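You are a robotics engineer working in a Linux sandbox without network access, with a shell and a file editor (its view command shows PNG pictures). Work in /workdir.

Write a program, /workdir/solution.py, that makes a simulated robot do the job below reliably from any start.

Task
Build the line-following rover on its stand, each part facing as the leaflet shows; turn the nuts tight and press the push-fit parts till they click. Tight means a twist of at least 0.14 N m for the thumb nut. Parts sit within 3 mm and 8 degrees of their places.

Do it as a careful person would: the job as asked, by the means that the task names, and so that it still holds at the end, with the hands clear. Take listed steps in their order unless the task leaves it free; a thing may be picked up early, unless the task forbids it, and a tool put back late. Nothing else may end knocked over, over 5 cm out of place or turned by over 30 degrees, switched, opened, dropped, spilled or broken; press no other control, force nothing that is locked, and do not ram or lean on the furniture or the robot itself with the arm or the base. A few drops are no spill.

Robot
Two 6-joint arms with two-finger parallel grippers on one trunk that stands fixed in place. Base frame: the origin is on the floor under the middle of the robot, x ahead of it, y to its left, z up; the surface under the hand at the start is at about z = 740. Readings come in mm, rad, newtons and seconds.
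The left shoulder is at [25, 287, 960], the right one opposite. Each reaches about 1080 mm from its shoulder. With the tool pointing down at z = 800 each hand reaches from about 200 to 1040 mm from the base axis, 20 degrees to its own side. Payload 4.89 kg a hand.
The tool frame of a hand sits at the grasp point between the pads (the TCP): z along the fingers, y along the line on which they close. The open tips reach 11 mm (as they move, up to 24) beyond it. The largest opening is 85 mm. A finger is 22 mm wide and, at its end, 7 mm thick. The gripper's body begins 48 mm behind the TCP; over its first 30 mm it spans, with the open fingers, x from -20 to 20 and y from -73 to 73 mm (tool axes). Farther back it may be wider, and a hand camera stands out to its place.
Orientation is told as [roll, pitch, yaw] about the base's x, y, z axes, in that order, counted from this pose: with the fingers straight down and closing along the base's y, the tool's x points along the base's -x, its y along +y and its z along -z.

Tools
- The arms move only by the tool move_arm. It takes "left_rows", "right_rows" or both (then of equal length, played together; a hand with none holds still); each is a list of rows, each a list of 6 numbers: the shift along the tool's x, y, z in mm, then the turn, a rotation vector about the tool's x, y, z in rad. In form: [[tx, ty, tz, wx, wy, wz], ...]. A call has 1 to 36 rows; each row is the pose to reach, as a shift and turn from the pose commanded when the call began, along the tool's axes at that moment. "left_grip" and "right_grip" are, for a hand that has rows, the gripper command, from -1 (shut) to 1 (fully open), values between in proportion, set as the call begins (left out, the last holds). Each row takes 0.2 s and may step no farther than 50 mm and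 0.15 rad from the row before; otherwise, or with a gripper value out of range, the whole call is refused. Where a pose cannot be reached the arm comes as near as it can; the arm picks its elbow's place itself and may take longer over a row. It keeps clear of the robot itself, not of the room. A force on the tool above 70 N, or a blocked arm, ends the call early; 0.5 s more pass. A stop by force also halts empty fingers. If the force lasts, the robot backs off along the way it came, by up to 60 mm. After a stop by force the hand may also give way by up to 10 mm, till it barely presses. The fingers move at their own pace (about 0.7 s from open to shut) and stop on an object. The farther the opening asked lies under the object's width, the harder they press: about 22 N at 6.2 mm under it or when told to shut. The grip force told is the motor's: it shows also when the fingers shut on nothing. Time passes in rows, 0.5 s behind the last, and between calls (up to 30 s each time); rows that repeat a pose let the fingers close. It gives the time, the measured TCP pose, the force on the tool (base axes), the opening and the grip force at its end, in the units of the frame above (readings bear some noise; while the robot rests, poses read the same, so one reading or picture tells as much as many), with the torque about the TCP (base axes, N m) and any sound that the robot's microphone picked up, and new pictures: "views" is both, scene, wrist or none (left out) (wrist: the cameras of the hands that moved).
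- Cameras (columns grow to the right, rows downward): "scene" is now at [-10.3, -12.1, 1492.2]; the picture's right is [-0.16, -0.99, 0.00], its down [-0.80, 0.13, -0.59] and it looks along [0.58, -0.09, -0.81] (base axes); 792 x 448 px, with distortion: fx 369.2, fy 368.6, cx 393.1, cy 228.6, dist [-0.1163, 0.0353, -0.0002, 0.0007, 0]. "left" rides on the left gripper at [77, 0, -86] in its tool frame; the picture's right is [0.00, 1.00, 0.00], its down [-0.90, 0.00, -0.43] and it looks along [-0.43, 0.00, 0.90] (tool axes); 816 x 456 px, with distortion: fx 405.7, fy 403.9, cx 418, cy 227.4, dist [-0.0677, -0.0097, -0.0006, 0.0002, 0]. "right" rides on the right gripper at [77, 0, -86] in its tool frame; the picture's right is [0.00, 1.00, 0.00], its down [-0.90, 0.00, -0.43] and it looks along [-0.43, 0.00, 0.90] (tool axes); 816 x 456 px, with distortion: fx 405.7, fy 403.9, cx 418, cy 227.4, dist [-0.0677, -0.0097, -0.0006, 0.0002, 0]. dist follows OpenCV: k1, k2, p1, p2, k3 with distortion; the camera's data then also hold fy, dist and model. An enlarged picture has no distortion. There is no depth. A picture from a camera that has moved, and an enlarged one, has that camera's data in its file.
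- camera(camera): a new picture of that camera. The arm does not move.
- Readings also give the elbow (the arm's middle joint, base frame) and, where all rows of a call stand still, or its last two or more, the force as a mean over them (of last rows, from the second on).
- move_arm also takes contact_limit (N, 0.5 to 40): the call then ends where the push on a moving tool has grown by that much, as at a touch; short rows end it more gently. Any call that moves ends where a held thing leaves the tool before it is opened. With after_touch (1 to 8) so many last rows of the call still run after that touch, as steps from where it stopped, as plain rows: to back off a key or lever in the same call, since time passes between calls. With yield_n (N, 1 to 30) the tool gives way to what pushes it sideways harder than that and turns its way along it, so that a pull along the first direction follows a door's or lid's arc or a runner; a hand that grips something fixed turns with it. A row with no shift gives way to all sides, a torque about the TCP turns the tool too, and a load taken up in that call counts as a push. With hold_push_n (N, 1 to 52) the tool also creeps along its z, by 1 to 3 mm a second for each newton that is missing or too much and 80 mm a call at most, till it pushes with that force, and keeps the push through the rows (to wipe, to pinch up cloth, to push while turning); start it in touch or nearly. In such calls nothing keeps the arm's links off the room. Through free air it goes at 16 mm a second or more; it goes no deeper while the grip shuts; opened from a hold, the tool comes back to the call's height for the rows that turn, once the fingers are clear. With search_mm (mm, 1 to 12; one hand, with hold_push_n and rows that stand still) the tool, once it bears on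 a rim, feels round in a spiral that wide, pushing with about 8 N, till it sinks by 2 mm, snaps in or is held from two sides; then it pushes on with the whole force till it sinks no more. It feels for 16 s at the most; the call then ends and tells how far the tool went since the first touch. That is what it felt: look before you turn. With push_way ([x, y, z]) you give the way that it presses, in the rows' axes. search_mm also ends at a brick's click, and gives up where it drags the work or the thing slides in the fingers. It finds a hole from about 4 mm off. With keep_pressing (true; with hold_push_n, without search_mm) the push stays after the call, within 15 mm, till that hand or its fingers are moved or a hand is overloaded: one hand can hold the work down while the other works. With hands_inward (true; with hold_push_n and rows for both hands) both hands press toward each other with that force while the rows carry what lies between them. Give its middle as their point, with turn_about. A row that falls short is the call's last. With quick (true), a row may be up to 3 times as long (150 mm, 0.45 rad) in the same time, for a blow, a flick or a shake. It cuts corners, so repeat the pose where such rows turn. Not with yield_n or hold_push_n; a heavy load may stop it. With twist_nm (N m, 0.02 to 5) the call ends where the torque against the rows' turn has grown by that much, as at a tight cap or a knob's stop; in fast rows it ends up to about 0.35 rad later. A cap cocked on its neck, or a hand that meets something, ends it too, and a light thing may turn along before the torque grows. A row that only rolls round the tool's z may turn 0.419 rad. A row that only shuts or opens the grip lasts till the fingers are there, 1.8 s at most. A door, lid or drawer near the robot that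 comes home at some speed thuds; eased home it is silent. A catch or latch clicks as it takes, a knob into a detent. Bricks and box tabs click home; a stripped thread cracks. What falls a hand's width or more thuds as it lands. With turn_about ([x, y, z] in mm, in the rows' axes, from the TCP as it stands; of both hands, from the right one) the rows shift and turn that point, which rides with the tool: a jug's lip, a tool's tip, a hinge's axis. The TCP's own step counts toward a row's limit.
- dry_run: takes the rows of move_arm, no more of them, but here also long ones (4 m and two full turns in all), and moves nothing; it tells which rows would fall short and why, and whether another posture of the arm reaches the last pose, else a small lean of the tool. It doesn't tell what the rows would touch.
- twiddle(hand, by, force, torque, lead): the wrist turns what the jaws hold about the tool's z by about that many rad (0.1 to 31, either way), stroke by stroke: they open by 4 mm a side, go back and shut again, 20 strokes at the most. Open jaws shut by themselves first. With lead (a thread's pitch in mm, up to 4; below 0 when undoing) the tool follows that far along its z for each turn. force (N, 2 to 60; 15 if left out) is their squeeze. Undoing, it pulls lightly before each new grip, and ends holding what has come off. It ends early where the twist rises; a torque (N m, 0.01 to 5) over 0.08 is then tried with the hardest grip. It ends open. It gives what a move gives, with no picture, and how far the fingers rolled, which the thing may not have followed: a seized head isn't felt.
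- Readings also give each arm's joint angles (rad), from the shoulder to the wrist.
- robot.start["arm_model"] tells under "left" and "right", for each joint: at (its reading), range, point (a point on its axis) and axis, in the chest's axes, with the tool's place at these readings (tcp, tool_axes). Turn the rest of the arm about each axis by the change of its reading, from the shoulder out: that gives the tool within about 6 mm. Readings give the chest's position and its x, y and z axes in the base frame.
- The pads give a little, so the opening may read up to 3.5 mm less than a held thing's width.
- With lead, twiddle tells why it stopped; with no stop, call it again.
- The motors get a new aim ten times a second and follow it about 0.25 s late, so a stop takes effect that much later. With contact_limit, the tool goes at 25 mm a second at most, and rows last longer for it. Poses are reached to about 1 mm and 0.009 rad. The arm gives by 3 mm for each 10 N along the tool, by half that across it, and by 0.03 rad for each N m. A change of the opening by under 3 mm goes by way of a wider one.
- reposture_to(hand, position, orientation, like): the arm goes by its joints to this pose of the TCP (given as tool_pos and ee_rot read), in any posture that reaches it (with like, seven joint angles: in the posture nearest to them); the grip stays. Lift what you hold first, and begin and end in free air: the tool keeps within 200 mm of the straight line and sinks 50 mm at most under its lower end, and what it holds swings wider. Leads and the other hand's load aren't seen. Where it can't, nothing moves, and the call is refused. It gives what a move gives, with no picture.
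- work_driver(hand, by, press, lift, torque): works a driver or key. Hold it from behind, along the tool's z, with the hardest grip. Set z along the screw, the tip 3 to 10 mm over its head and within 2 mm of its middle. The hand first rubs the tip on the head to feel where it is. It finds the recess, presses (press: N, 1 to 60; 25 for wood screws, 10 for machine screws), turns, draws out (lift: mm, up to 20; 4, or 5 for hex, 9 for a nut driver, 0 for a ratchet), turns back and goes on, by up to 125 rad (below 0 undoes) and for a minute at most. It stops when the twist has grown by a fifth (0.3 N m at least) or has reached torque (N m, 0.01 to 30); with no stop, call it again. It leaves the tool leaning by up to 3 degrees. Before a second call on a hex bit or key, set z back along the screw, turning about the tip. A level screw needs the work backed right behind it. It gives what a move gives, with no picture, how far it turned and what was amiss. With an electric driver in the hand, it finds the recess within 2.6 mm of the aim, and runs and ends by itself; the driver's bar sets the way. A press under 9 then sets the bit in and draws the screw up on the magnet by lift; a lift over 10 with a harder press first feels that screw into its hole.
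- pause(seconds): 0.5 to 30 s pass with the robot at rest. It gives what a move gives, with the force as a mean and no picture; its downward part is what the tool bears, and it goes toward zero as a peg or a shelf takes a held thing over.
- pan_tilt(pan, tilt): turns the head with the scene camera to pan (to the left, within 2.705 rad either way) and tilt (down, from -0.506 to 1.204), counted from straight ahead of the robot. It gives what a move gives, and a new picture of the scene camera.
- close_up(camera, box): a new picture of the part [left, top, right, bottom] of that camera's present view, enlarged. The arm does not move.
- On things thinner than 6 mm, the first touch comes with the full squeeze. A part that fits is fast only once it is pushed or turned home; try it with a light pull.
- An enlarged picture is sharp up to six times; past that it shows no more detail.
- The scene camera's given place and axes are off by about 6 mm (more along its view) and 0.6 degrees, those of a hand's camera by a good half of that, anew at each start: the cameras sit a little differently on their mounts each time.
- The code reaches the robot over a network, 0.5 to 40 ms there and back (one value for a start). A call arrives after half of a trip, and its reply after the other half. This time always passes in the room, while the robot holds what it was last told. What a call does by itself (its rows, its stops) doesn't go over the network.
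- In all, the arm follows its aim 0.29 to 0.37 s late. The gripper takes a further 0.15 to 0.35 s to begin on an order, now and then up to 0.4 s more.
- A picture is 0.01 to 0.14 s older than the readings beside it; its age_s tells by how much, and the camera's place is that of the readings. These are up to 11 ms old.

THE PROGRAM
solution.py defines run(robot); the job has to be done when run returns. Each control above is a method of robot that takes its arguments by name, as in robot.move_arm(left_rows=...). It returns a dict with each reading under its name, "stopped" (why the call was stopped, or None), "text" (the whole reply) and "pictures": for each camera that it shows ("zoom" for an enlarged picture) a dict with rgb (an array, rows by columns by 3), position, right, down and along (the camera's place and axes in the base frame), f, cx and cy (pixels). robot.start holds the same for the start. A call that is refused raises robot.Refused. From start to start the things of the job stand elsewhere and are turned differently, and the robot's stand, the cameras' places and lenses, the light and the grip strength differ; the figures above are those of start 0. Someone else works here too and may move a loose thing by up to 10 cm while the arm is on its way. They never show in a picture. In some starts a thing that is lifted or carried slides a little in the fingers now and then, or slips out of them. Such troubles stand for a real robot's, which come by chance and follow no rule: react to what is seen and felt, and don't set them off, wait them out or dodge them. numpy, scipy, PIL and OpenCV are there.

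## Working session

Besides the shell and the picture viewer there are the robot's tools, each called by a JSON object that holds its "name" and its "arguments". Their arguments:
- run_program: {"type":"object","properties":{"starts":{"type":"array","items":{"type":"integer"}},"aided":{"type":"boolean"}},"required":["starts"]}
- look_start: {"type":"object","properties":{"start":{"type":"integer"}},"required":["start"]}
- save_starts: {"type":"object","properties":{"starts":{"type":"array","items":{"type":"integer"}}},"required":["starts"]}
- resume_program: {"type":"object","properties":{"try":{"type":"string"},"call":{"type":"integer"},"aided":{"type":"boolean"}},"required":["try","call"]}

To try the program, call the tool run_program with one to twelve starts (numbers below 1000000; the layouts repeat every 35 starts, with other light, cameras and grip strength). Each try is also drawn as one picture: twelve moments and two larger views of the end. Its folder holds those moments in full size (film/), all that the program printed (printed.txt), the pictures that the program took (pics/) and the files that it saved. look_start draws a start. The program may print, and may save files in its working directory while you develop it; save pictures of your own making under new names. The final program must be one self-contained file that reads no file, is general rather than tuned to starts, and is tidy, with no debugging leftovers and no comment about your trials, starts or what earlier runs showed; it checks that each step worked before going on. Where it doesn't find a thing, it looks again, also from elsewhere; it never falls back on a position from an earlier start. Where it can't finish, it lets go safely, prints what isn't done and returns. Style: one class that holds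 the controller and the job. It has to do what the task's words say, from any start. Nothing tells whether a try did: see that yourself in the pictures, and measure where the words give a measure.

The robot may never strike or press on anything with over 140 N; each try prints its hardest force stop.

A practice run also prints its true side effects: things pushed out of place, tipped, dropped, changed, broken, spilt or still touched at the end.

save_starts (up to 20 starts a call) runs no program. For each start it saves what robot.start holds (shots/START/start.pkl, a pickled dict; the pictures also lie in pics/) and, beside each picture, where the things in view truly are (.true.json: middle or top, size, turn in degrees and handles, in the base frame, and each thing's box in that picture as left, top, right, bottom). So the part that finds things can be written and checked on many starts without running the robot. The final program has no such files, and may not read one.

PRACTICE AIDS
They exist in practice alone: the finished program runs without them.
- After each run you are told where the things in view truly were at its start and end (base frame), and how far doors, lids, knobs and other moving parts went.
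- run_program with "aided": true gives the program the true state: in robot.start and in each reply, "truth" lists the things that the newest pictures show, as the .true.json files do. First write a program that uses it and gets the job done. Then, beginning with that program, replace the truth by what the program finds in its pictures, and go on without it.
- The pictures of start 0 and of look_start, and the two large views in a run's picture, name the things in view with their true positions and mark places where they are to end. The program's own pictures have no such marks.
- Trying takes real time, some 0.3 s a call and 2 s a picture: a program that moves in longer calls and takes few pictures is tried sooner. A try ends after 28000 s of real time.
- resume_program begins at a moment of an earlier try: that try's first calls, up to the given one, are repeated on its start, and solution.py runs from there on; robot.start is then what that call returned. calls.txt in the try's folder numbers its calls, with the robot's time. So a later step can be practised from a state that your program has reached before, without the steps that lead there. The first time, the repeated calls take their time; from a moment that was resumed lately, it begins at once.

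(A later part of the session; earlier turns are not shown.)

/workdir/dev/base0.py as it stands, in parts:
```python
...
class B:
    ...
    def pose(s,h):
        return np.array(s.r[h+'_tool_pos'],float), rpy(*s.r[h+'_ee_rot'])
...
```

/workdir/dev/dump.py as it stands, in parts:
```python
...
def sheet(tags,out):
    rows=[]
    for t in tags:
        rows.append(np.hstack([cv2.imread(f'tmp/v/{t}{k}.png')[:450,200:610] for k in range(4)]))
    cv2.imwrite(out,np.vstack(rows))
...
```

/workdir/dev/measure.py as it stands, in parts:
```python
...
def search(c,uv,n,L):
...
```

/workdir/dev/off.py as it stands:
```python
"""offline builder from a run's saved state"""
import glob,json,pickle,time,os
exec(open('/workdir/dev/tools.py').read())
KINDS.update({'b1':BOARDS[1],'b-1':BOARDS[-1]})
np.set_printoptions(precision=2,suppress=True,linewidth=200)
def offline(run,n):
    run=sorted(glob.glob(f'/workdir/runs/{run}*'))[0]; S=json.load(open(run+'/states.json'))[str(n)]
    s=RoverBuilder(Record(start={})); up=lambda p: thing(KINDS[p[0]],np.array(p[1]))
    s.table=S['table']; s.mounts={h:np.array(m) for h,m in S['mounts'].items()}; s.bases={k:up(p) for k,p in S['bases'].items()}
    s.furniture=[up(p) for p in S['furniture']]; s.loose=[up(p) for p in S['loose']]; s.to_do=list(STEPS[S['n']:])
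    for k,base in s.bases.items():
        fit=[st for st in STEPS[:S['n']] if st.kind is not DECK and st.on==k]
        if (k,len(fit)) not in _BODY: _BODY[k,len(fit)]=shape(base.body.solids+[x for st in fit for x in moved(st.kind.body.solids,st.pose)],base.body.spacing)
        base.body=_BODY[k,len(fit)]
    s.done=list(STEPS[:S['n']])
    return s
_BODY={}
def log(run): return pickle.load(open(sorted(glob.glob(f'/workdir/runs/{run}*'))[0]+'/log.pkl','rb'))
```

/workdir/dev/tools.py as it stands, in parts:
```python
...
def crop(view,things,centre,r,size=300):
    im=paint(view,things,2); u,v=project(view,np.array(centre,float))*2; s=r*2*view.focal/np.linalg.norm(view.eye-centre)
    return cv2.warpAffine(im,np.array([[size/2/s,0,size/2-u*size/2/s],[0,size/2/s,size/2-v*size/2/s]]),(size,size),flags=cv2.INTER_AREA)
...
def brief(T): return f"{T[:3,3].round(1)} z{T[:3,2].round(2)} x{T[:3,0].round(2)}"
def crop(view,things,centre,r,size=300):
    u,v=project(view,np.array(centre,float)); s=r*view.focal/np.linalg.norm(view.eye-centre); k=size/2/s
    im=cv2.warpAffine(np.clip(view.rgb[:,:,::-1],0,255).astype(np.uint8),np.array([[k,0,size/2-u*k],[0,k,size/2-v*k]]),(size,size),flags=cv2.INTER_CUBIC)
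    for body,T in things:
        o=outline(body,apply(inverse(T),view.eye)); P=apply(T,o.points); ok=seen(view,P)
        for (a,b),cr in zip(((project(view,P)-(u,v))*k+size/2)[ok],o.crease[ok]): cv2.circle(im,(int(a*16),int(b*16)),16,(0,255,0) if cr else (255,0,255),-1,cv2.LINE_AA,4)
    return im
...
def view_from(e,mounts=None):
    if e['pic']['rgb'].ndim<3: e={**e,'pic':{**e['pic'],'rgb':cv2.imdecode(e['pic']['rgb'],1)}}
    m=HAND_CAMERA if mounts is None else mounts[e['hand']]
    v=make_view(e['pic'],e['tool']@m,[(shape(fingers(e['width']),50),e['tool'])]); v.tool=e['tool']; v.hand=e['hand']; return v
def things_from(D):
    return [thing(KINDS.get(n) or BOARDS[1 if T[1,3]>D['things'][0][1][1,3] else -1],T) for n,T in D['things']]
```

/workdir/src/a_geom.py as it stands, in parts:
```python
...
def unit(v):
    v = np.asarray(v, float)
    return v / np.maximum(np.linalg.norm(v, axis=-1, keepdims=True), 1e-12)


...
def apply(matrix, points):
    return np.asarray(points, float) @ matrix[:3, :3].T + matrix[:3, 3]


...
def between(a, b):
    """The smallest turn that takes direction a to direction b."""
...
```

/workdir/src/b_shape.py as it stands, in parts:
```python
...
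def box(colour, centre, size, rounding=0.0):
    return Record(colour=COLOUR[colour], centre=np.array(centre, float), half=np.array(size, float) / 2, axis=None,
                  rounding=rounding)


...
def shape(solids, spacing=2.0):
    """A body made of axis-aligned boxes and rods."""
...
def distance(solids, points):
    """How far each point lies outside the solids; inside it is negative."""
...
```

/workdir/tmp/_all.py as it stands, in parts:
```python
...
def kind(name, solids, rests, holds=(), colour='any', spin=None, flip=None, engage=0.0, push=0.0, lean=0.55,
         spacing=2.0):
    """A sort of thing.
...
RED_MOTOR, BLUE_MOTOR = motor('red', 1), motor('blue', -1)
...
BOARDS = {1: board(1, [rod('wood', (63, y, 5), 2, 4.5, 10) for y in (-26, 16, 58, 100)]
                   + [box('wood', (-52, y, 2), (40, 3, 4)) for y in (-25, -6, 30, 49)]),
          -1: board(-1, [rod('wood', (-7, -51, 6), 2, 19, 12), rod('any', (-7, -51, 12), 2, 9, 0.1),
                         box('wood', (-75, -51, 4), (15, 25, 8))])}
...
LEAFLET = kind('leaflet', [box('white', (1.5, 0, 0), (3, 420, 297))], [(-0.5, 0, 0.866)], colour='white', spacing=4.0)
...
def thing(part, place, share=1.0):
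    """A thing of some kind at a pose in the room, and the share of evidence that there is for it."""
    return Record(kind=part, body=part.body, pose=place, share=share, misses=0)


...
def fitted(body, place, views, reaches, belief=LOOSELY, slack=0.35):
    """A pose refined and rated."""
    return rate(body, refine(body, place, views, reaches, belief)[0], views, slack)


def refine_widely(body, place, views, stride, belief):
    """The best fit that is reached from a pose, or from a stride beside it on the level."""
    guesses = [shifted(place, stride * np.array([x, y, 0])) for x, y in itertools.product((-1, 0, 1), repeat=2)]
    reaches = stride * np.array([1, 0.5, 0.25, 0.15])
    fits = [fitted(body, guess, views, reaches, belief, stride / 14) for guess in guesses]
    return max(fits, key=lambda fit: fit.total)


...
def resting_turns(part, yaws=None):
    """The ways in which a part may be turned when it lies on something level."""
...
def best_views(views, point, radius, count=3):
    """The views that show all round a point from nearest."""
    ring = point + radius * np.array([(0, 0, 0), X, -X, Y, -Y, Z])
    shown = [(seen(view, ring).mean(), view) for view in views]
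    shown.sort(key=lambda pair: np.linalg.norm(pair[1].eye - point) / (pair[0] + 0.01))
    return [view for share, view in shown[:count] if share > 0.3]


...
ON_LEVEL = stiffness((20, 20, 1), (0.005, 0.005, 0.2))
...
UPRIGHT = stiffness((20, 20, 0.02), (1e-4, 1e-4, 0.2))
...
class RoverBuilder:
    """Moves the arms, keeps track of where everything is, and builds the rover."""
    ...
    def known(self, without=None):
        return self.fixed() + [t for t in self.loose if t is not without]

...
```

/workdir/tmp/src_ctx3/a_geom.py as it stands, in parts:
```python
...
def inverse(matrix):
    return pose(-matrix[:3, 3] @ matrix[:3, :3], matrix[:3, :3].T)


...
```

```bash
cd /workdir && cat dev/tail_log.py; cat tmp/q5.py tmp/q6.py; for r in 030_start33 030_start38 030_start59; do ls -la runs/$r; done; du -sh runs; df -h /workdir | tail -1
```

```text
import pickle,time,traceback,os,json
_RESUME=None; _UNTIL=99; _SKIP=True; _LIMIT=5400; ATTEMPTS=12
np.set_printoptions(precision=2,suppress=True,linewidth=200)
_B=RoverBuilder; _LOG=[]; _T0=time.time(); _OUT=open('trace.txt','w'); _N=[0]; _CPU={}
def _say(*a): print(f'[{time.time()-_T0:4.0f}s c{_N[0]}]',*a,file=_OUT,flush=True)
def _brief(T): return f"{T[:3,3].round(1)} z{T[:3,2].round(2)} x{T[:3,0].round(2)}"
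def _tw(a,b): return (twist_between(a,b)*[1,1,1,57.3,57.3,57.3]).round(2)
def _wrap(name,after=None,before=None):
    f=getattr(_B,name)
    def g(self,*a,**k):
        pre=before(self,*a,**k) if before else None
        t=time.process_time(); r=f(self,*a,**k); _CPU[name]=_CPU.get(name,0)+time.process_time()-t
        if after: after(self,r,pre,*a,**k)
        return r
    setattr(_B,name,g)
def _extra(st): return [l for l in st['text'].split('\n') if not l.startswith(('left','right','chest','head','time','hardest','stops so far'))]
_wrap('picture',lambda s,r,p,*a: setattr(s,'_pic',{**r[0],'rgb':cv2.imencode('.jpg',r[0]['rgb'],[1,97,cv2.IMWRITE_JPEG_SAMPLING_FACTOR,cv2.IMWRITE_JPEG_SAMPLING_FACTOR_444])[1]}))
def _look(s,v,p,hand,point,radius,screens=()):
    v.n=len(_LOG); _LOG.append(dict(hand=hand,tool=v.tool,width=s.width(hand),pic=s._pic,point=np.array(point),radius=radius,call=_N[0],load=s.load and (s.load.kind.name,s.load.pose.copy()),step=len(STEPS)-len(s.to_do)))
_wrap('look',_look)
_CREEP=[None]; _TRUTH=[]
def _true(p,since=8):
    c=[t for n,t in _TRUTH[-400:] if n>_N[0]-since and 'centre' in t]
    if not c: return ''
    t=min(c[::-1],key=lambda t:np.linalg.norm(np.array(t['centre'])-p)); return f"TRUE {t['name']} d{(np.array(t['centre'])-p).round().astype(int)} tilt {t.get('tilt')}"
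def _d(s,hand):
    g=getattr(s,'_goal',None); return (s.tool(hand)-g)[:3,3].round(1) if g is not None else s.tool(hand)[:3,3]
def _play(s,r,p,hand,poses,opening=None,**o):
    x=[('touch' if 'as was asked' in l else l[:130]) for l in _extra(s.state)]
    if _CREEP[0] is not None:
        way=_CREEP[0][0]; _CREEP[0].append(f"{-_d(s,hand)@way:.1f}:{s.resistance(hand,way):.0f}"+(lambda a:'('+','.join(f'{v:.0f}' for v in a)+')' if np.linalg.norm(a)>1.5 else '')(s.force(hand)+way*s.resistance(hand,way))+''.join('!'+l.replace('heard: ','') for l in x))
    elif x: _say('   .',o,'d',_d(s,hand),'F',s.state[hand+'_wrist_force'],'w',s.width(hand),x)
def _adv0(s,hand,way,length,most): _CREEP[0]=[way]; return _d(s,hand)
def _adv(s,r,p,hand,way,length,most):
    _say('   adv',most,p,' '.join(_CREEP[0][1:]),_d(s,hand),'F',s.state[hand+'_wrist_force'],'w',s.width(hand)); _CREEP[0]=None
_wrap('advance',_adv,_adv0)
_wrap('play',_play)
_wrap('travel',lambda s,r,p,hand,goal,*a,**k: r or _say('  TRAVEL FAILED',hand,_brief(goal),'from',_brief(s.tool(hand))))
_wrap('go_and_look',lambda s,r,p,hand,pt,*a,**k: r or _say('  NO LOOK',hand,pt))
def _surv(s,r,p):
    _say('chassis',_brief(s.chassis),[(h,_tw(HAND_CAMERA,s.mounts[h])) for h in SIDE],'missing',{x.kind.name:s.missing(x.kind) for x in STEPS if s.missing(x.kind)>0},'weak',[(t.kind.name,round(t.share,2)) for t in s.loose if t.share<0.35]); s._survey=[(t.kind.name,t.pose.copy()) for t in s.known()]
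_wrap('survey',_surv)
_wrap('find_parts'); _wrap('calibrate'); _wrap('find_furniture'); _wrap('sweep')
def _loc(s,r,p,part):
    vs=getattr(part,'views',[]); f=rate(part.body,part.pose,vs)
    _say(' locate',part.kind.name,r,_brief(part.pose),'moved',np.round(difference(part.kind,p,part.pose),2),'views',[v.n for v in vs],'share',round(f.share,2),_true(part.pose[:3,3]))
    _LOG[-1].setdefault('notes',[]).append(('locate',part.kind.name,part.pose.copy(),[v.n for v in vs],r))
_wrap('locate',_loc,lambda s,part: part.pose.copy())
_wrap('hunt',lambda s,r,p,part,near: _say(' HUNT',part.name,near,'missing',s.missing(part),[(_brief(t.pose),round(t.share,2),_true(t.pose[:3,3],60)) for t in s.loose if t.kind is part and all(t is not u for u in p)]),lambda s,*a: list(s.loose))
_wrap('follow_up',lambda s,r,p,part,views,area,likely,enough: _say('  follow',len(views),'views',views and (views[0].n,views[-1].n),'doubtful',[(t.pose[:3,3].round(),round(t.share,2)) for t in r],'missing',s.missing(part)))
_wrap('places_for',lambda s,r,p,part,*a: s.done and _say('  places',[x.round().astype(int).tolist() for x in r[:5]]))
_wrap('fill_album',lambda s,r,p: _say(' album',len(s.album),s.album[0].n))
_wrap('draw',None,lambda s,hand,way: (lambda d: np.linalg.norm(d)>2 and _say('  DRAWN ASIDE',d))((s.tool(hand)-s._took)[:3,3]))
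_wrap('lift'); _wrap('identify')
def _plan(name):
    def f(s,r,p,part,*a,**k):
        if not r: return _say(' '+name,'NONE')
        t=r.place@r.grip.tool; g=r.goal@r.grip.tool
        _say(' '+name,'AWKWARD' if name=='RELAY' and a[-1] else '',r.hand,'w',r.grip.width,'open',r.opening,'cost',round(r.grip.cost,1),'take z',t[:3,2].round(2),'goal',_brief(g),'spare',round(posture(r.hand,t).spare))
    return f
_wrap('plan_seating',_plan('plan')); _wrap('plan_relay',_plan('RELAY'))
_wrap('plan_shove',lambda s,r,p,part,*a: _say(' SHOVE',part.kind.name,r and (r.way,r.length,r.push.hand,_brief(r.push.start))))
_wrap('grasp',lambda s,r,p,part,plan: setattr(s,'_took',s.tool(plan.hand)) or _say(' take' if r else ' TAKE FAILED','w',s.width(plan.hand),r and _tw(inverse(plan.grip.tool),s.load.pose),'view',len(_LOG)-1))
def _aim(s,r,p,hand,step,place):
    s._goal=r; _say(' aim held',_tw(p[0],s.load.pose),'base',_tw(p[1],s.bases[step.on].pose),'view',len(_LOG)-1)
    _LOG[-1].setdefault('notes',[]).append(('aim',s.load.kind.name,s.load.pose.copy(),s.bases[step.on].pose.copy()))
_wrap('aim',_aim,lambda s,hand,step,place:(s.load.pose.copy(),s.bases[step.on].pose.copy()))
def _ins(s,r,p,hand,step,place): r or _say(' INSERT FAILED')
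_wrap('insert',_ins)
_wrap('tighten',lambda s,r,p,hand,*a: _say(' tighten owed',s.owed,_d(s,hand)))
_wrap('let_go',lambda s,r,p,*a: setattr(s,'_goal',None))
_wrap('put_down',lambda s,r,p,*a: _say(' put down',*[(t.kind.name,_brief(t.pose)) for t in s.loose[-1:]]))
_wrap('lose',lambda s,r,p,*a: _say(' LOST',s.astray[-1].kind.name,_brief(s.astray[-1].pose)))
_rate=rate; _FIT=[None]
def rate(*a,**k):
    _FIT[0]=_rate(*a,**k); return _FIT[0]
def _trk(s,r,p,base,views,part): s._moved=_tw(p,base.pose)
_wrap('track',_trk,lambda s,base,*a: base.pose.copy())
def _sec(s,r,p,part,step,views,*a):
    f=_FIT[0]; seat=s.bases[step.on].pose@step.pose
    _LOG[-1].setdefault('notes',[]).append(('seated',step.kind.name,s.bases[step.on].pose.copy(),f.pose.copy()))
    _say(' seated' if r else ' NOT SEATED','view',len(_LOG)-1,_tw(seat,nearest_alike(part.kind,f.pose,seat)),'share',round(f.share,2),'owed',s.owed,'base',s._moved)
_wrap('secure',_sec)
def _prod(s,r,p,step,things):
    if r: s._goal=r[1]
    _say(' PROD',step.kind.name,r and (r[0],_brief(r[1])),'share',round(_FIT[0].share,2))
_wrap('plan_prod',_prod)
_wrap('in_the_way',lambda s,r,p,*a: r and _say(' IN THE WAY',[(t.kind.name,t.pose[:3,3].round()) for t in r]))
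_KINDS={k.name:k for k in [RED_MOTOR,BLUE_MOTOR,WHEEL,CELL,SENSOR,SPACER,DECK,NUT,CONTROLLER,SONAR,MAST,CHASSIS,STAND,DECK_REST,LEAFLET,*KEEP_OUT]}
_KINDS.update({'b1':BOARDS[1],'b-1':BOARDS[-1]}); _NAME={id(k):n for n,k in _KINDS.items()}
_STATES={}
def _pack(t): return (_NAME[id(t.kind)],t.pose.tolist())
def _do(s,step):
    n=len(STEPS)-len(s.to_do); _say('==',n,step.kind.name)
    _STATES[n]=dict(lens={k:[p['f'],p['cx'],p['cy'],p['rgb'].shape] for k,p in s.robot.start['pictures'].items()},call=_N[0],n=n,table=s.table,mounts={h:m.tolist() for h,m in s.mounts.items()},bases={k:_pack(t) for k,t in s.bases.items()},furniture=[_pack(t) for t in s.furniture],loose=[_pack(t) for t in s.loose])
    json.dump(_STATES,open('states.json','w'))
_wrap('do',None,_do)
def _restore(s,S):
    up=lambda p: thing(_KINDS[p[0]],np.array(p[1]))
    s.table=S['table']; s.mounts={h:np.array(m) for h,m in S['mounts'].items()}; s.bases={k:up(p) for k,p in S['bases'].items()}
    s.furniture=[up(p) for p in S['furniture']]; s.loose=[up(p) for p in S['loose']]; s.to_do=list(STEPS[S['n']:]); s.done=list(STEPS[:S['n']]); _N[0]=S['call']
    for st in STEPS[:S['n']]:
        if st.kind is not DECK:
            base=s.bases[st.on]; base.body=shape(base.body.solids+moved(st.kind.body.solids,st.pose),base.body.spacing)
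    s.to_do_all=s.to_do
class _Count:
    def __init__(s,r): s._r=r
    def __getattr__(s,n):
        v=getattr(s._r,n)
        if n=='start' and _RESUME: return {**v,'pictures':{k:dict(f=f,cx=cx,cy=cy,rgb=np.zeros(sh,np.uint8)) for k,(f,cx,cy,sh) in _RESUME['lens'].items()}}
        if n in('start','Refused'): return v
        def f(*a,**k):
            _N[0]+=1; r=v(*a,**k)
            for t in r.get('truth') or []: _TRUTH.append((_N[0],t))
            if n=='twiddle': _say('   twiddle',r[k['hand']+'_tool_pos'],_extra(r))
            return r
        return f
def _dump(b):
    import resource; _say('mem',resource.getrusage(0).ru_maxrss//1000) if not b.to_do or len(b.to_do)==20 else None
    pickle.dump(dict(log=_LOG,mounts=b.mounts,table=b.table,truth=_TRUTH,things=getattr(b,'_survey',[(t.kind.name,t.pose) for t in b.known()])),open('log.pkl','wb'))
def run(robot):
    b=_B(_Count(robot))
    if _RESUME:
        _restore(b,_RESUME); b.survey=lambda: None
        if 'left_tool_pos' not in b.state: b.state=robot.pause(seconds=0.5)
    _real_do=b.do
    def _dev_do(step):
        if len(STEPS)-len(b.to_do)>=_UNTIL or time.time()-_T0>_LIMIT: return False
        try: ok=_real_do(step)
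        except RuntimeError as e:
            if not _SKIP: raise
            _say('ERROR',e); ok=False
        if not ok: _say('STEP FAILED'); print('failed',len(STEPS)-len(b.to_do),step.kind.name)
        _dump(b)
        return ok or (_SKIP and step.kind is not DECK)
    b.do=_dev_do
    try: b.build()
    except Exception: traceback.print_exc(); traceback.print_exc(file=_OUT)
    _say('cpu',{k:round(v) for k,v in _CPU.items() if v>2})
    _dump(b)
    print('real',round(time.time()-_T0),'s;',{w:n for w in('FAILED','NOT SEATED','HUNT','LOST','pop','thud','RELAY','PROD','ERROR','Traceback','leant','INJECT','AWKWARD','SHOVE','ASIDE') if (n:=open('trace.txt').read().count(w))})
exec(open('/workdir/dev/off.py').read())
for run in sys.argv[1:]:
    L=log(run); s=RoverBuilder(Record(start={})); s.mounts=L['mounts']; s.table=L['table']; th=things_from(L)
    s.bases={'chassis':th[0]}; s.furniture=[t for t in th[1:] if t.kind is LEAFLET]; old=[t for t in th[1:]]
    V=[view_from(e,L['mounts']) for e in L['log'][:30] if e['radius']==400]; t0=time.process_time()
    s.park=s.calibrate=lambda h:None; s.find_stand=lambda:None; s.sweep=lambda h:[v for v in V if v.hand==h]
    s.survey()
    new=[(t.kind.name,apply(inverse(s.chassis),t.pose[:3,3]).round(),round(float(t.share),2)) for t in s.known()[1:] if not any(o.kind is t.kind and gap(o.pose,t.pose)[0]<8 for o in old)]
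    print(run,round(time.process_time()-t0),'s','missing',{x.kind.name:s.missing(x.kind) for x in STEPS if s.missing(x.kind)},'new',[n for n in new if n[0] not in('spares','next places','leaflet')],'weak',[(t.kind.name,round(float(t.share),2)) for t in s.loose if t.share<0.4],flush=True)
exec(open('/workdir/dev/off.py').read())
def prep(run):
    L=log(run); s=RoverBuilder(Record(start={})); s.mounts=L['mounts']; s.table=L['table']; th=things_from(L)
    s.bases={'chassis':th[0]}; s.old=th[1:]
    s.furniture=[t for t in th[1:] if t.kind in (LEAFLET,STAND,*BOARDS.values())]+[thing(k,s.chassis) for k in KEEP_OUT]
    V=[view_from(e,L['mounts']) for e in L['log'][:30] if e['radius']==400]
    s.furniture[0].pose = refine_widely(LEAFLET.body, s.furniture[0].pose, V, 14, UPRIGHT).pose
    return s,V,apply(s.chassis, WORK_AREA[0]), WORK_AREA[1]
rel=lambda s,p: apply(inverse(s.chassis),p).round().astype(int).tolist()
_settle=settle; TR=[]
def settle(part,g,v,*a):
    r=_settle(part,g,v,*a); TR.append(r[0]); return r
if __name__=='__main__':
    s,V,m,e=prep('028_start20')
    s.furniture+=[t for t in s.old if t.kind is DECK_REST]; s.loose=[t for t in s.old if t.kind in [x.kind for x in STEPS] and t.kind not in SHINY]
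    print('true nuts',[rel(s,t.pose[:3,3]) for t in s.old if t.kind is NUT],'spacers',[rel(s,t.pose[:3,3]) for t in s.old if t.kind is SPACER])
    print([rel(s,p) for p in s.places_for(NUT,V,m,e)])
    s.find_parts(NUT,V,m,e); print([(rel(s,f.pose[:3,3]),round(float(f.share),2)) for f in TR])
    s,V,m,e=prep('026_start10'); s.loose=[t for t in s.old if t.kind is DECK]
    print('old',[(t.kind.name,rel(s,t.pose[:3,3])) for t in s.old if t.kind in(DECK,DECK_REST)])
    _rate=rate
    def rate(*a):
        f=_rate(*a); print(rel(s,f.pose[:3,3]),round(f.total),round(f.amount)); return f
    s.find_deck_rest(V,m,e)
total 38584
drwxr-xr-x   2 agent agent     4096 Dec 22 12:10 .
drwxr-xr-x 101 agent agent     4096 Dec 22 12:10 ..
-rw-r--r--   1 agent agent    25628 Jan  1  1970 calls.txt
-rw-r--r--   1 agent agent  1425397 Jan  1  1970 film.png
-rw-r--r--   1 agent agent 37756270 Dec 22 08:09 log.pkl
-rw-r--r--   1 agent agent       96 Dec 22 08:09 printed.txt
-rw-r--r--   1 agent agent   119649 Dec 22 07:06 solution.py
-rw-r--r--   1 agent agent   128506 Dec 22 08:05 states.json
-rw-r--r--   1 agent agent    28865 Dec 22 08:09 trace.txt
total 33296
drwxr-xr-x   2 agent agent     4096 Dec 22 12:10 .
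drwxr-xr-x 101 agent agent     4096 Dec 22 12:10 ..
-rw-r--r--   1 agent agent    23064 Jan  1  1970 calls.txt
-rw-r--r--   1 agent agent  1414558 Jan  1  1970 film.png
-rw-r--r--   1 agent agent 32362965 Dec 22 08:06 log.pkl
-rw-r--r--   1 agent agent      172 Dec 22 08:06 printed.txt
-rw-r--r--   1 agent agent   119649 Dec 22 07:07 solution.py
-rw-r--r--   1 agent agent   126717 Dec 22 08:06 states.json
-rw-r--r--   1 agent agent    23243 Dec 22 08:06 trace.txt
total 1712
drwxr-xr-x   2 agent agent    4096 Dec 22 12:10 .
drwxr-xr-x 101 agent agent    4096 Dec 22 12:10 ..
-rw-r--r--   1 agent agent   30965 Jan  1  1970 calls.txt
-rw-r--r--   1 agent agent 1423771 Jan  1  1970 film.png
-rw-r--r--   1 agent agent     108 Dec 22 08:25 printed.txt
-rw-r--r--   1 agent agent  119649 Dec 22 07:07 solution.py
-rw-r--r--   1 agent agent  126913 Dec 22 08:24 states.json
-rw-r--r--   1 agent agent   30498 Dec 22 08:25 trace.txt
1.2G	runs
/dev/vda        252G  2.8G   79G   4% /
```

```bash
cd /workdir && cp -r src tmp/src_ctx11 && ls runs/*/log.pkl | wc -l && ls -la runs/03*/log.pkl runs/028*/log.pkl | awk '{print $5,$9}'; head -40 runs/030_start59/trace.txt | cut -c1-260
```

```text
80
23574821 runs/028_start20/log.pkl
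23173836 runs/028_start21/log.pkl
24525855 runs/028_start22/log.pkl
24170309 runs/028_start23/log.pkl
33319564 runs/028_start24/log.pkl
23371694 runs/028_start25/log.pkl
23930758 runs/028_start26/log.pkl
22980428 runs/028_start27/log.pkl
25754626 runs/028_start28/log.pkl
23539222 runs/030_start30/log.pkl
23445811 runs/030_start31/log.pkl
23416360 runs/030_start32/log.pkl
37756270 runs/030_start33/log.pkl
26109327 runs/030_start34/log.pkl
32362965 runs/030_start38/log.pkl
24356462 runs/030_start45/log.pkl
33540393 runs/030_start51/log.pkl
28932105 runs/030_start64/log.pkl
[ 862s c72] chassis [684.9 140.  771.9] z[ 0. -0.  1.] x[1. 0. 0.] [('left', array([-2.72,  0.17, -3.53,  0.54,  0.34,  0.34])), ('right', array([ 0.06, -0.13,  2.24, -0.  ,  0.18, -0.25]))] missing {} weak [('spacer', np.float64(0.29))]
[ 862s c72] == 0 red motor
[ 882s c77]  locate red motor True [521.2 134.1 750.8] z[0. 0. 1.] x[ 0.48 -0.87 -0.  ] moved [0.74 0.02] views [30, 31] share 0.61 
[ 884s c77]  plan  left w 21.6 open 34.6 cost 0.0 take z [-0. -0. -1.] goal [744.4 183.2 805.2] z[ 0.  0. -1.] x[-1. -0. -0.] spare 223
[ 893s c85]  TAKE FAILED w 34.6 False view 32
[ 920s c93]  locate red motor False [506.  113.3 772.4] z[ 0.62  0.7  -0.36] x[0.05 0.42 0.9 ] moved [33.65  2.28] views [33, 34, 35] share -0.37 
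[1016s c106]  locate red motor True [515.9  89.2 750.4] z[0.01 0.   1.  ] x[ 0.64 -0.77 -0.01] moved [9.66 0.88] views [39, 40] share 0.65 
[1052s c113]  locate red motor False [636.5 204.3 823.6] z[ 0.98 -0.08 -0.19] x[0.21 0.31 0.93] moved [72.28  2.88] views [41, 42, 43] share -0.0 
[1052s c113]   follow 3 views (36, 38) doubtful [] missing 1
[1234s c167]  locate red motor True [754.3 183.9 768.9] z[ 0.06  1.   -0.03] x[ 0.98 -0.05  0.21] moved [15.24  3.04] views [66, 67] share 0.41 
[1234s c167]   follow 22 views (44, 65) doubtful [] missing 0
[1234s c167]  HUNT red motor [506.01 113.3  772.41] missing 0 [('[754.3 183.9 768.9] z[ 0.06  1.   -0.03] x[ 0.98 -0.05  0.21]', np.float64(0.41), '')]
[1248s c172]  locate red motor True [754.2 182.7 769.8] z[ 0.03  1.   -0.05] x[ 1.   -0.03  0.07] moved [1.39 0.14] views [68, 69] share 0.32 
[1248s c172]  plan NONE
[1248s c172]  plan NONE
[1250s c172]  RELAY NONE
[1272s c172]  RELAY NONE
[1287s c177]  locate spacer True [789.2 254.2 754.1] z[-0.    0.01  1.  ] x[ 0.93 -0.38  0.  ] moved [3.2  0.15] views [70, 71] share 0.38 
[1290s c177]  RELAY  left w 12 open 25 cost 0.0 take z [ 0.   -0.01 -1.  ] goal [ 674.9 -122.   790.8] z[ 0.  0. -1.] x[-1.  0. -0.] spare 179
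[1300s c184]  take w 12.0 [ 0.37  0.   -0.22 -0.37 -0.1   0.06] view 72
[1309s c188]    . {'contact_limit': 3} d [ 675.3 -122.1  786.9] F [-0.6, -1.1, 0.9] w 12.0 ['touch']
[1310s c190]  put down ('spacer', '[ 674.9 -122.3  761.7] z[-0.  0.  1.] x[ 1. -0.  0.]')
[1324s c195]  locate red motor True [754.  179.8 767.7] z[-0.02  0.99 -0.12] x[1.   0.03 0.05] moved [3.62 0.09] views [73, 74] share 0.42 
[1325s c195]  plan NONE
[1325s c195]  plan NONE
[1326s c195]  RELAY NONE
[1332s c195]  RELAY NONE
[1334s c195]  RELAY  left w 55.6 open 68.6 cost 0.9 take z [ 0.06 -0.79 -0.62] goal [566.5 -92.  774.3] z[ 0.71  0.   -0.71] x[-0.71 -0.   -0.71] spare 27
[1336s c195]  RELAY  left w 55.6 open 68.6 cost 0.9 take z [ 0.06 -0.79 -0.62] goal [566.5 -92.  774.3] z[ 0.71  0.   -0.71] x[-0.71 -0.   -0.71] spare 27
[1338s c195]  RELAY  left w 55.6 open 68.6 cost 0.9 take z [ 0.06 -0.79 -0.62] goal [566.5 -92.  774.3] z[ 0.71  0.   -0.71] x[-0.71 -0.   -0.71] spare 27
[1342s c195]  RELAY NONE
[1349s c195]  RELAY NONE
[1356s c195]  RELAY NONE
[1359s c195]  RELAY NONE
[1363s c195]  RELAY NONE
[1367s c195]  RELAY  left w 55.6 open 68.6 cost 1.9 take z [ 0.06 -0.79 -0.62] goal [561.5 -92.  779.2] z[ 0.71  0.   -0.71] x[-0.71 -0.   -0.71] spare 27
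[1372s c195]  RELAY NONE
[1374s c195]  RELAY NONE
[1377s c195]  RELAY NONE
[1379s c195]  RELAY NONE
```

```bash
cd /workdir && cat > tmp/r1.py <<'E'
exec(open('/workdir/dev/off.py').read())
ims=[]
for run in sys.argv[1:]:
    L=log(run); s=RoverBuilder(Record(start={})); s.mounts=L['mounts']; s.table=L['table']; th=things_from(L)
    s.bases={'chassis':th[0]}
    V=[view_from(e,L['mounts']) for e in L['log'][:30] if e['radius']==400]
    for side,part in BOARDS.items():
        t0=time.process_time()
        near = apply(s.chassis, (-50, side * 244, -24))
        chosen = sorted(V, key=lambda view: np.linalg.norm(view.eye - near))[:5]
        guess = search(part, near, chosen, 60, [s.table], resting_turns(part, np.arange(-0.3, 0.31, 0.05)))[0]
        a=fitted(part.body, guess, chosen, (10, 5, 2), ON_LEVEL,10/14); b=refine_widely(part.body, guess, chosen, 10, UPRIGHT)
        f=lambda T:(lambda R:(R[:3,3].round(1).tolist(),round(np.arctan2(R[1,0],R[0,0]),3)))(inverse(s.chassis)@T)
        print(run,side,'guess',f(guess),'old',f(a.pose),round(a.total),'new',f(b.pose),round(b.total),round(time.process_time()-t0),'s',flush=True)
E
python tmp/r1.py 030_start33 030_start38 030_start30 & python tmp/r1.py 030_start31 030_start32 030_start45; wait
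```

```text
030_start33 1 guess ([-58.6, 250.4, -24.0], np.float64(0.001)) old ([-54.9, 250.4, -24.2], np.float64(-0.03)) 15585 new ([-55.0, 250.3, -24.0], np.float64(-0.03)) 15609 2 s
030_start31 1 guess ([-50.0, 244.0, -24.0], np.float64(0.001)) old ([-50.5, 245.1, -24.1], np.float64(0.0)) 33965 new ([-50.5, 245.1, -24.0], np.float64(0.0)) 33629 2 s
030_start33 -1 guess ([-50.0, -276.1, -24.0], np.float64(0.051)) old ([-44.7, -272.1, -28.3], np.float64(0.01)) 13640 new ([-43.7, -259.3, -24.0], np.float64(-0.041)) 16374 1 s
030_start31 -1 guess ([-50.0, -246.1, -24.0], np.float64(0.001)) old ([-49.8, -244.9, -24.3], np.float64(0.002)) 24658 new ([-49.8, -244.7, -24.0], np.float64(0.001)) 24573 2 s
030_start38 1 guess ([-47.9, 246.1, -24.0], np.float64(-0.0)) old ([-50.0, 245.2, -24.2], np.float64(-0.001)) 5089 new ([-50.0, 245.2, -24.0], np.float64(-0.001)) 4921 2 s
030_start32 1 guess ([-50.0, 246.1, -24.0], np.float64(0.002)) old ([-50.5, 245.0, -24.2], np.float64(0.0)) 35555 new ([-50.6, 244.9, -24.0], np.float64(0.0)) 35441 2 s
030_start38 -1 guess ([-52.1, -246.1, -24.0], np.float64(-0.0)) old ([-50.5, -244.6, -23.9], np.float64(-0.002)) 15020 new ([-50.6, -244.6, -24.0], np.float64(-0.001)) 15148 2 s
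030_start32 -1 guess ([-35.0, -235.4, -24.0], np.float64(0.002)) old ([-37.2, -237.4, -24.3], np.float64(0.014)) 33867 new ([-37.3, -237.4, -24.0], np.float64(0.014)) 33847 2 s
030_start30 1 guess ([-50.0, 244.0, -24.0], np.float64(-0.0)) old ([-50.2, 244.8, -24.3], np.float64(-0.0)) 36375 new ([-50.3, 244.5, -24.1], np.float64(-0.0)) 36176 2 s
030_start45 1 guess ([-50.0, 244.0, -24.0], np.float64(-0.0)) old ([-50.2, 245.0, -24.2], np.float64(0.0)) 31362 new ([-50.2, 244.9, -24.0], np.float64(0.0)) 31626 1 s
030_start30 -1 guess ([-50.0, -246.1, -24.0], np.float64(-0.0)) old ([-50.2, -245.1, -23.9], np.float64(-0.001)) 25630 new ([-50.2, -245.2, -24.0], np.float64(-0.001)) 25794 1 s
030_start45 -1 guess ([-50.0, -244.0, -24.0], np.float64(-0.0)) old ([-49.9, -244.8, -23.9], np.float64(0.002)) 22191 new ([-50.0, -244.8, -24.0], np.float64(0.002)) 22253 1 s
```

```bash
cd /workdir && cat > tmp/r2.py <<'E'
exec(open('/workdir/dev/off.py').read())
s=offline('030_start59',0)
x=unit([0.64,-0.77,0]); P=pose((515.9,89.2,750.4),np.c_[x,np.cross(Z,x),Z])
x=unit([0.05,0.42,0.9]); z=unit([0.62,0.7,-0.36]); ph=thing(RED_MOTOR,pose((506,113.3,772.4),np.c_[x,np.cross(z,x),z]))
for t in s.known()+[ph]:
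    d=distance(t.body.solids,apply(inverse(t.pose)@P,RED_MOTOR.core))
    print(t.kind.name,brief(t.pose),round((d<0).mean(),2),round(d.min(),1))
E
python tmp/r2.py; sed -n 40,110p runs/030_start59/trace.txt | cut -c1-220 | grep -v "RELAY"
```

```text
chassis [684.9 140.  771.9] z[ 0. -0.  1.] x[1. 0. 0.] 0.0 58.7
leaflet [916.5  30.7 874.1] z[0.5  0.   0.87] x[ 0.87  0.   -0.5 ] 0.0 314.6
stand [684.9 140.  771.9] z[ 0. -0.  1.] x[1. 0. 0.] 0.0 47.9
spares [684.9 140.  771.9] z[ 0. -0.  1.] x[1. 0. 0.] 0.0 498.8
next places [684.9 140.  771.9] z[ 0. -0.  1.] x[1. 0. 0.] 0.0 545.4
board [628.9 396.9 747.8] z[ 0. -0.  1.] x[ 1.    0.01 -0.  ] 0.0 156.3
board [ 634.7 -104.9  747.6] z[ 0. -0.  1.] x[ 1.  0. -0.] 0.0 53.0
deck rest [854.8 341.1 746.6] z[ 0. -0.  1.] x[ 0.99 -0.11 -0.  ] 0.0 358.1
deck [897.6 322.6 756.2] z[0.01 0.   1.  ] x[ 0.32 -0.95 -0.  ] 0.0 372.3
controller [516.8  14.1 756.6] z[-0.2  -0.01  0.98] x[0.6  0.79 0.12] 0.0 32.4
red motor [521.2 133.8 751.4] z[0.02 0.01 1.  ] x[ 0.49 -0.87 -0.01] 0.0 9.2
blue motor [ 894.5 -223.9  751.9] z[-0.01 -0.04  1.  ] x[ 0.98 -0.19  0.  ] 0.0 451.1
sonar [ 660.4 -292.5  765.9] z[0.02 0.01 1.  ] x[-0.26 -0.96  0.02] 0.0 374.4
wheel [689.4 -15.9 775.5] z[-0.17 -0.01  0.99] x[ 0.99 -0.    0.17] 0.0 164.0
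wheel [684.3 308.  775.1] z[-0.08  0.    1.  ] x[-1.   -0.01 -0.08] 0.0 240.2
cell [507.6 445.1 754.8] z[-0.13  0.3   0.95] x[ 0.96 -0.21  0.2 ] 0.0 320.5
cell [510.3 364.3 754.8] z[-0.23 -0.17  0.96] x[ 0.97 -0.06  0.23] 0.0 244.5
mast [ 539.3 -202.   788.2] z[-0.  0.  1.] x[0.99 0.14 0.  ] 0.0 273.6
line sensor [791.2 446.9 751.8] z[0.04 0.1  0.99] x[-0.12  0.99 -0.1 ] 0.0 425.4
line sensor [ 779.1 -168.2  750.2] z[ 0.01 -0.01  1.  ] x[-0.98  0.18  0.01] 0.0 344.5
thumb nut [798.7 -38.6 747.6] z[-0.14  0.09  0.99] x[0.99 0.1  0.13] 0.0 288.3
thumb nut [602.5 -30.  755.6] z[-0.15  0.06  0.99] x[ 0.89 -0.42  0.17] 0.0 127.4
thumb nut [491.6 -59.1 747. ] z[-0.1  -0.05  0.99] x[0.99 0.07 0.11] 0.0 128.9
spacer [545.1 502.7 763.3] z[ 0.02 -0.03  1.  ] x[ 1.    0.02 -0.02] 0.0 388.1
spacer [513.3 213.1 755.3] z[-0.02  0.02  1.  ] x[0.99 0.1  0.02] 0.0 96.7
spacer [653.3 522.9 763.9] z[ 0.01 -0.01  1.  ] x[ 1.    0.04 -0.01] 0.0 431.4
spacer [786.5 254.5 755.6] z[ 0.15 -0.02  0.99] x[ 0.99 -0.04 -0.15] 0.0 300.7
thumb nut [670.   45.3 747.4] z[-0.04  0.16  0.99] x[0.99 0.11 0.02] 0.0 138.3
red motor [506.  113.3 772.4] z[ 0.62  0.7  -0.36] x[0.05 0.42 0.91] 0.27 -9.7
[1379s c195]  SHOVE red motor (array([0., 1., 0.]), 35, 'left', '[744.6 160.3 804.7] z[ 0.39 -0.   -0.92] x[-0.92  0.   -0.39]')
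[1438s c208]  locate red motor False [749.7 196.1 766.3] z[ 0.06 -0.03 -1.  ] x[0.56 0.83 0.01] moved [22.91  1.71] views [75, 76, 77] share -0.47 
[1615s c222]  locate red motor False [865.  283.3 759.6] z[-0.47 -0.19 -0.86] x[ 0.32 -0.95  0.03] moved [17.87  2.69] views [81, 82, 83] share -0.21 
[1649s c229]  locate red motor False [633.3 208.7 765.7] z[ 0.01  0.97 -0.22] x[-0.55  0.19  0.81] moved [22.29  2.55] views [84, 85, 86] share -0.14 
[1649s c229]   follow 3 views (78, 80) doubtful [] missing 1
[1862s c283]  locate red motor True [515.9  89.3 750.9] z[-0.01 -0.    1.  ] x[ 0.64 -0.77  0.  ] moved [11.71  0.88] views [109, 110] share 0.66 
[1885s c290]  locate red motor False [881.7 360.1 766.5] z[-0.32  0.93 -0.15] x[ 0.4  -0.01 -0.92] moved [18.62  2.16] views [111, 112, 113] share -0.24 
[1885s c290]   follow 22 views (87, 108) doubtful [] missing 1
[2050s c343]  locate red motor True [515.7  89.3 750.9] z[0.01 0.01 1.  ] x[ 0.64 -0.77  0.  ] moved [17.06  0.88] views [136, 137] share 0.68 
[2074s c350]  locate red motor False [859.3 266.5 777.9] z[-0.26  0.95  0.14] x[-0.14 -0.19  0.97] moved [32.69  1.96] views [138, 139, 140] share -0.44 
[2074s c350]   follow 22 views (114, 135) doubtful [] missing 1
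[2074s c350]  HUNT red motor [749.71 196.08 766.32] missing 1 []
[2110s c361]  locate red motor True [754.2 185.  768.2] z[-0.    0.98 -0.18] x[1.   0.   0.01] moved [9.87 0.36] views [144, 145] share 0.46 
[2110s c361]   follow 3 views (141, 143) doubtful [] missing 0
[2110s c361]  HUNT red motor [751.89 183.21 783.13] missing 0 [('[754.2 185.  768.2] z[-0.    0.98 -0.18] x[1.   0.   0.01]', np.float64(0.46), '')]
[2121s c366]  locate red motor True [752.9 183.4 772.1] z[ 0.05  1.   -0.06] x[ 1.   -0.04  0.09] moved [4.34 0.15] views [146, 147] share 0.37 
[2121s c366]  plan NONE
[2121s c366]  plan NONE
[2159s c366]  SHOVE red motor (array([0., 1., 0.]), 35, 'left', '[752.9 162.4 807. ] z[ 0.  0. -1.] x[-1.  0.  0.]')
[2196s c379]  locate red motor False [756.9 203.2 753.9] z[-0.   -0.03  1.  ] x[-1. -0. -0.] moved [25.27  3.05] views [148, 149, 150] share -0.12 
[2239s c391]  locate red motor True [754.  178.8 766.9] z[ 0.01 -0.13 -0.99] x[1.   0.   0.01] moved [6.46 0.39] views [154, 155] share 0.46 
[2239s c391]   follow 3 views (151, 153) doubtful [] missing 0
[2239s c391]  HUNT red motor [756.91 203.24 753.9 ] missing 0 [('[754.  178.8 766.9] z[ 0.01 -0.13 -0.99] x[1.   0.   0.01]', np.float64(0.46), '')]
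[2260s c398]  locate red motor True [751.4 179.9 765.1] z[-0.   1.  -0.1] x[1. 0. 0.] moved [3.36 1.61] views [156, 157, 158] share 0.24 
[2260s c398]  plan NONE
[2260s c398]  plan NONE
[2293s c398]  SHOVE red motor (array([0., 1., 0.]), 35, 'left', '[751.4 173.3 798.7] z[-0.   -0.72 -0.7 ] x[-0.   -0.7   0.72]')
[2310s c402]    . {'contact_limit': 8} d [751.5 178.4 799.8] F [-0.8, -1.8, 3.6] w 0.2 ['touch']
[2323s c409]  locate red motor True [753.8 186.8 767.7] z[-0.02  0.97 -0.24] x[1.   0.04 0.05] moved [3.91 0.16] views [159, 160] share 0.49 
[2323s c409]  plan NONE
[2323s c409]  plan NONE
[2337s c418]  TAKE FAILED w 34.8 False view 161
[2348s c423]  locate red motor True [748.7 179.1 765.8] z[-0.02 -0.97  0.25] x[-1.    0.01 -0.03] moved [9.42 3.1 ] views [162, 163] share 0.55 
[2349s c423]  plan NONE
[2349s c423]  plan NONE
[2390s c423]  SHOVE red motor (array([0., 1., 0.]), 35, 'left', '[748.7 188.5 803.4] z[-0.   -0.39 -0.92] x[-0.   -0.92  0.39]')
[2428s c435]  locate red motor False [742.3 196.6 770.7] z[ 0.17  0.29 -0.94] x[0.4  0.85 0.33] moved [21.02  2.71] views [164, 165, 166] share -0.4 
[2503s c449]  locate red motor True [602.5 155.3 759.7] z[-1.  0.  0.] x[0.   0.58 0.81] moved [2.09 0.09] views [170, 171, 172] share 0.18 
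[2592s c456]  locate red motor False [865.9 284.2 756. ] z[0.63 0.21 0.75] x[ 0.27 -0.96  0.04] moved [11.83  1.47] views [173, 174, 175] share -0.29 
[2640s c463]  locate red motor False [630.4 188.6 828.6] z[-1.    0.02 -0.09] x[ 0.05  0.96 -0.27] moved [77.06  2.29] views [176, 177, 178] share -0.01 
[2640s c463]   follow 3 views (167, 169) doubtful [(array([603., 155., 760.]), np.float64(0.18))] missing 1
[2740s c517]  locate red motor True [515.9  89.1 750.9] z[0.01 0.01 1.  ] x[ 0.64 -0.77  0.  ] moved [0.45 0.01] views [201, 202] share 0.63 
```

```bash
cd /workdir && cat > tmp/r3.py <<'E'
exec(open('/workdir/dev/off.py').read())
ims=[]
FOOT=shape([box('white',(0,0,2),(150,424,4))],4)
for run in sys.argv[1:]:
    L=log(run); th=things_from(L); lf=[t for t in th if t.kind is LEAFLET][0]
    P=pose(np.r_[lf.pose[:2,3],L['table']],between(lf.pose[:3,2],Z)@lf.pose[:3,:3])
    V=[view_from(e,L['mounts']) for e in L['log'][:30] if e['radius']==400]
    for side in (1,-1):
        c=apply(P,(-20,side*210,0)); vs=best_views(V,c,60,2)
        for v in vs[:2]: ims.append(crop(v,[(FOOT,P),(lf.body,lf.pose)],c,130,400))
sheet(ims,4)
E
python tmp/r3.py 030_start38 030_start51 030_start64; grep -n "==\|locate spacer\|ERROR\|HUNT\|FAILED" runs/030_start38/trace.txt | sed -n 8,60p | cut -c1-230
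```

```text
59:[1127s c286] == 5 cell
67:[1181s c320] == 6 line sensor
75:[1233s c351] == 7 line sensor
83:[1279s c380] == 8 spacer
85:[1370s c433]  locate spacer True [585.6 173.6 754.3] z[ 0.01 -0.    1.  ] x[ 0.95 -0.31 -0.01] moved [2.21 0.02] views [109, 110] share 0.21 
92:[1435s c469] == 9 spacer
93:[1460s c475]  locate spacer True [890.5 147.9 746.6] z[ 0.08 -1.   -0.02] x[-0.02 -0.02  1.  ] moved [14.67  1.55] views [114, 115, 116] share 0.22 
99:[1683s c475] ERROR no hand finds a way to take the spacer
100:[1683s c475] STEP FAILED
101:[1683s c475] == 10 spacer
102:[1704s c479]  locate spacer True [891.1 149.5 744. ] z[ 0.01 -0.97  0.23] x[-0.03  0.23  0.97] moved [3.18 0.26] views [117, 118] share 0.44 
108:[1827s c479] ERROR no hand finds a way to take the spacer
109:[1827s c479] STEP FAILED
110:[1827s c479] == 11 spacer
111:[1852s c485]  locate spacer True [892.  138.  743.2] z[ 0.01 -0.97  0.23] x[-0.02  0.23  0.97] moved [11.51  0.01] views [119, 120, 121] share 0.25 
117:[1975s c485] ERROR no hand finds a way to take the spacer
118:[1975s c485] STEP FAILED
119:[1975s c485] == 12 deck
120:[1992s c489]  locate spacer True [892.1 126.6 746.6] z[ 0.07 -1.    0.  ] x[-0.  0.  1.] moved [11.94  0.24] views [122, 123] share 0.3 
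121:[2002s c494]  locate spacer True [577.  306.  762.5] z[-0. -0.  1.] x[ 0.97 -0.23  0.  ] moved [1.91 0.01] views [124, 125] share 0.55 
130:[2235s c607]  HUNT deck [720.39 139.5  806.23] missing 0 [('[997.6 359.1 750.9] z[0.09 0.05 0.99] x[-0.67  0.74  0.02]', np.float64(0.3), '')]
145:[2325s c664] == 13 thumb nut
158:[2591s c774] == 14 thumb nut
171:[2829s c832] == 15 thumb nut
183:[3070s c889] == 16 thumb nut
210:[3448s c981] == 17 controller
218:[3497s c1015] == 18 sonar
226:[3533s c1041] == 19 mast
```

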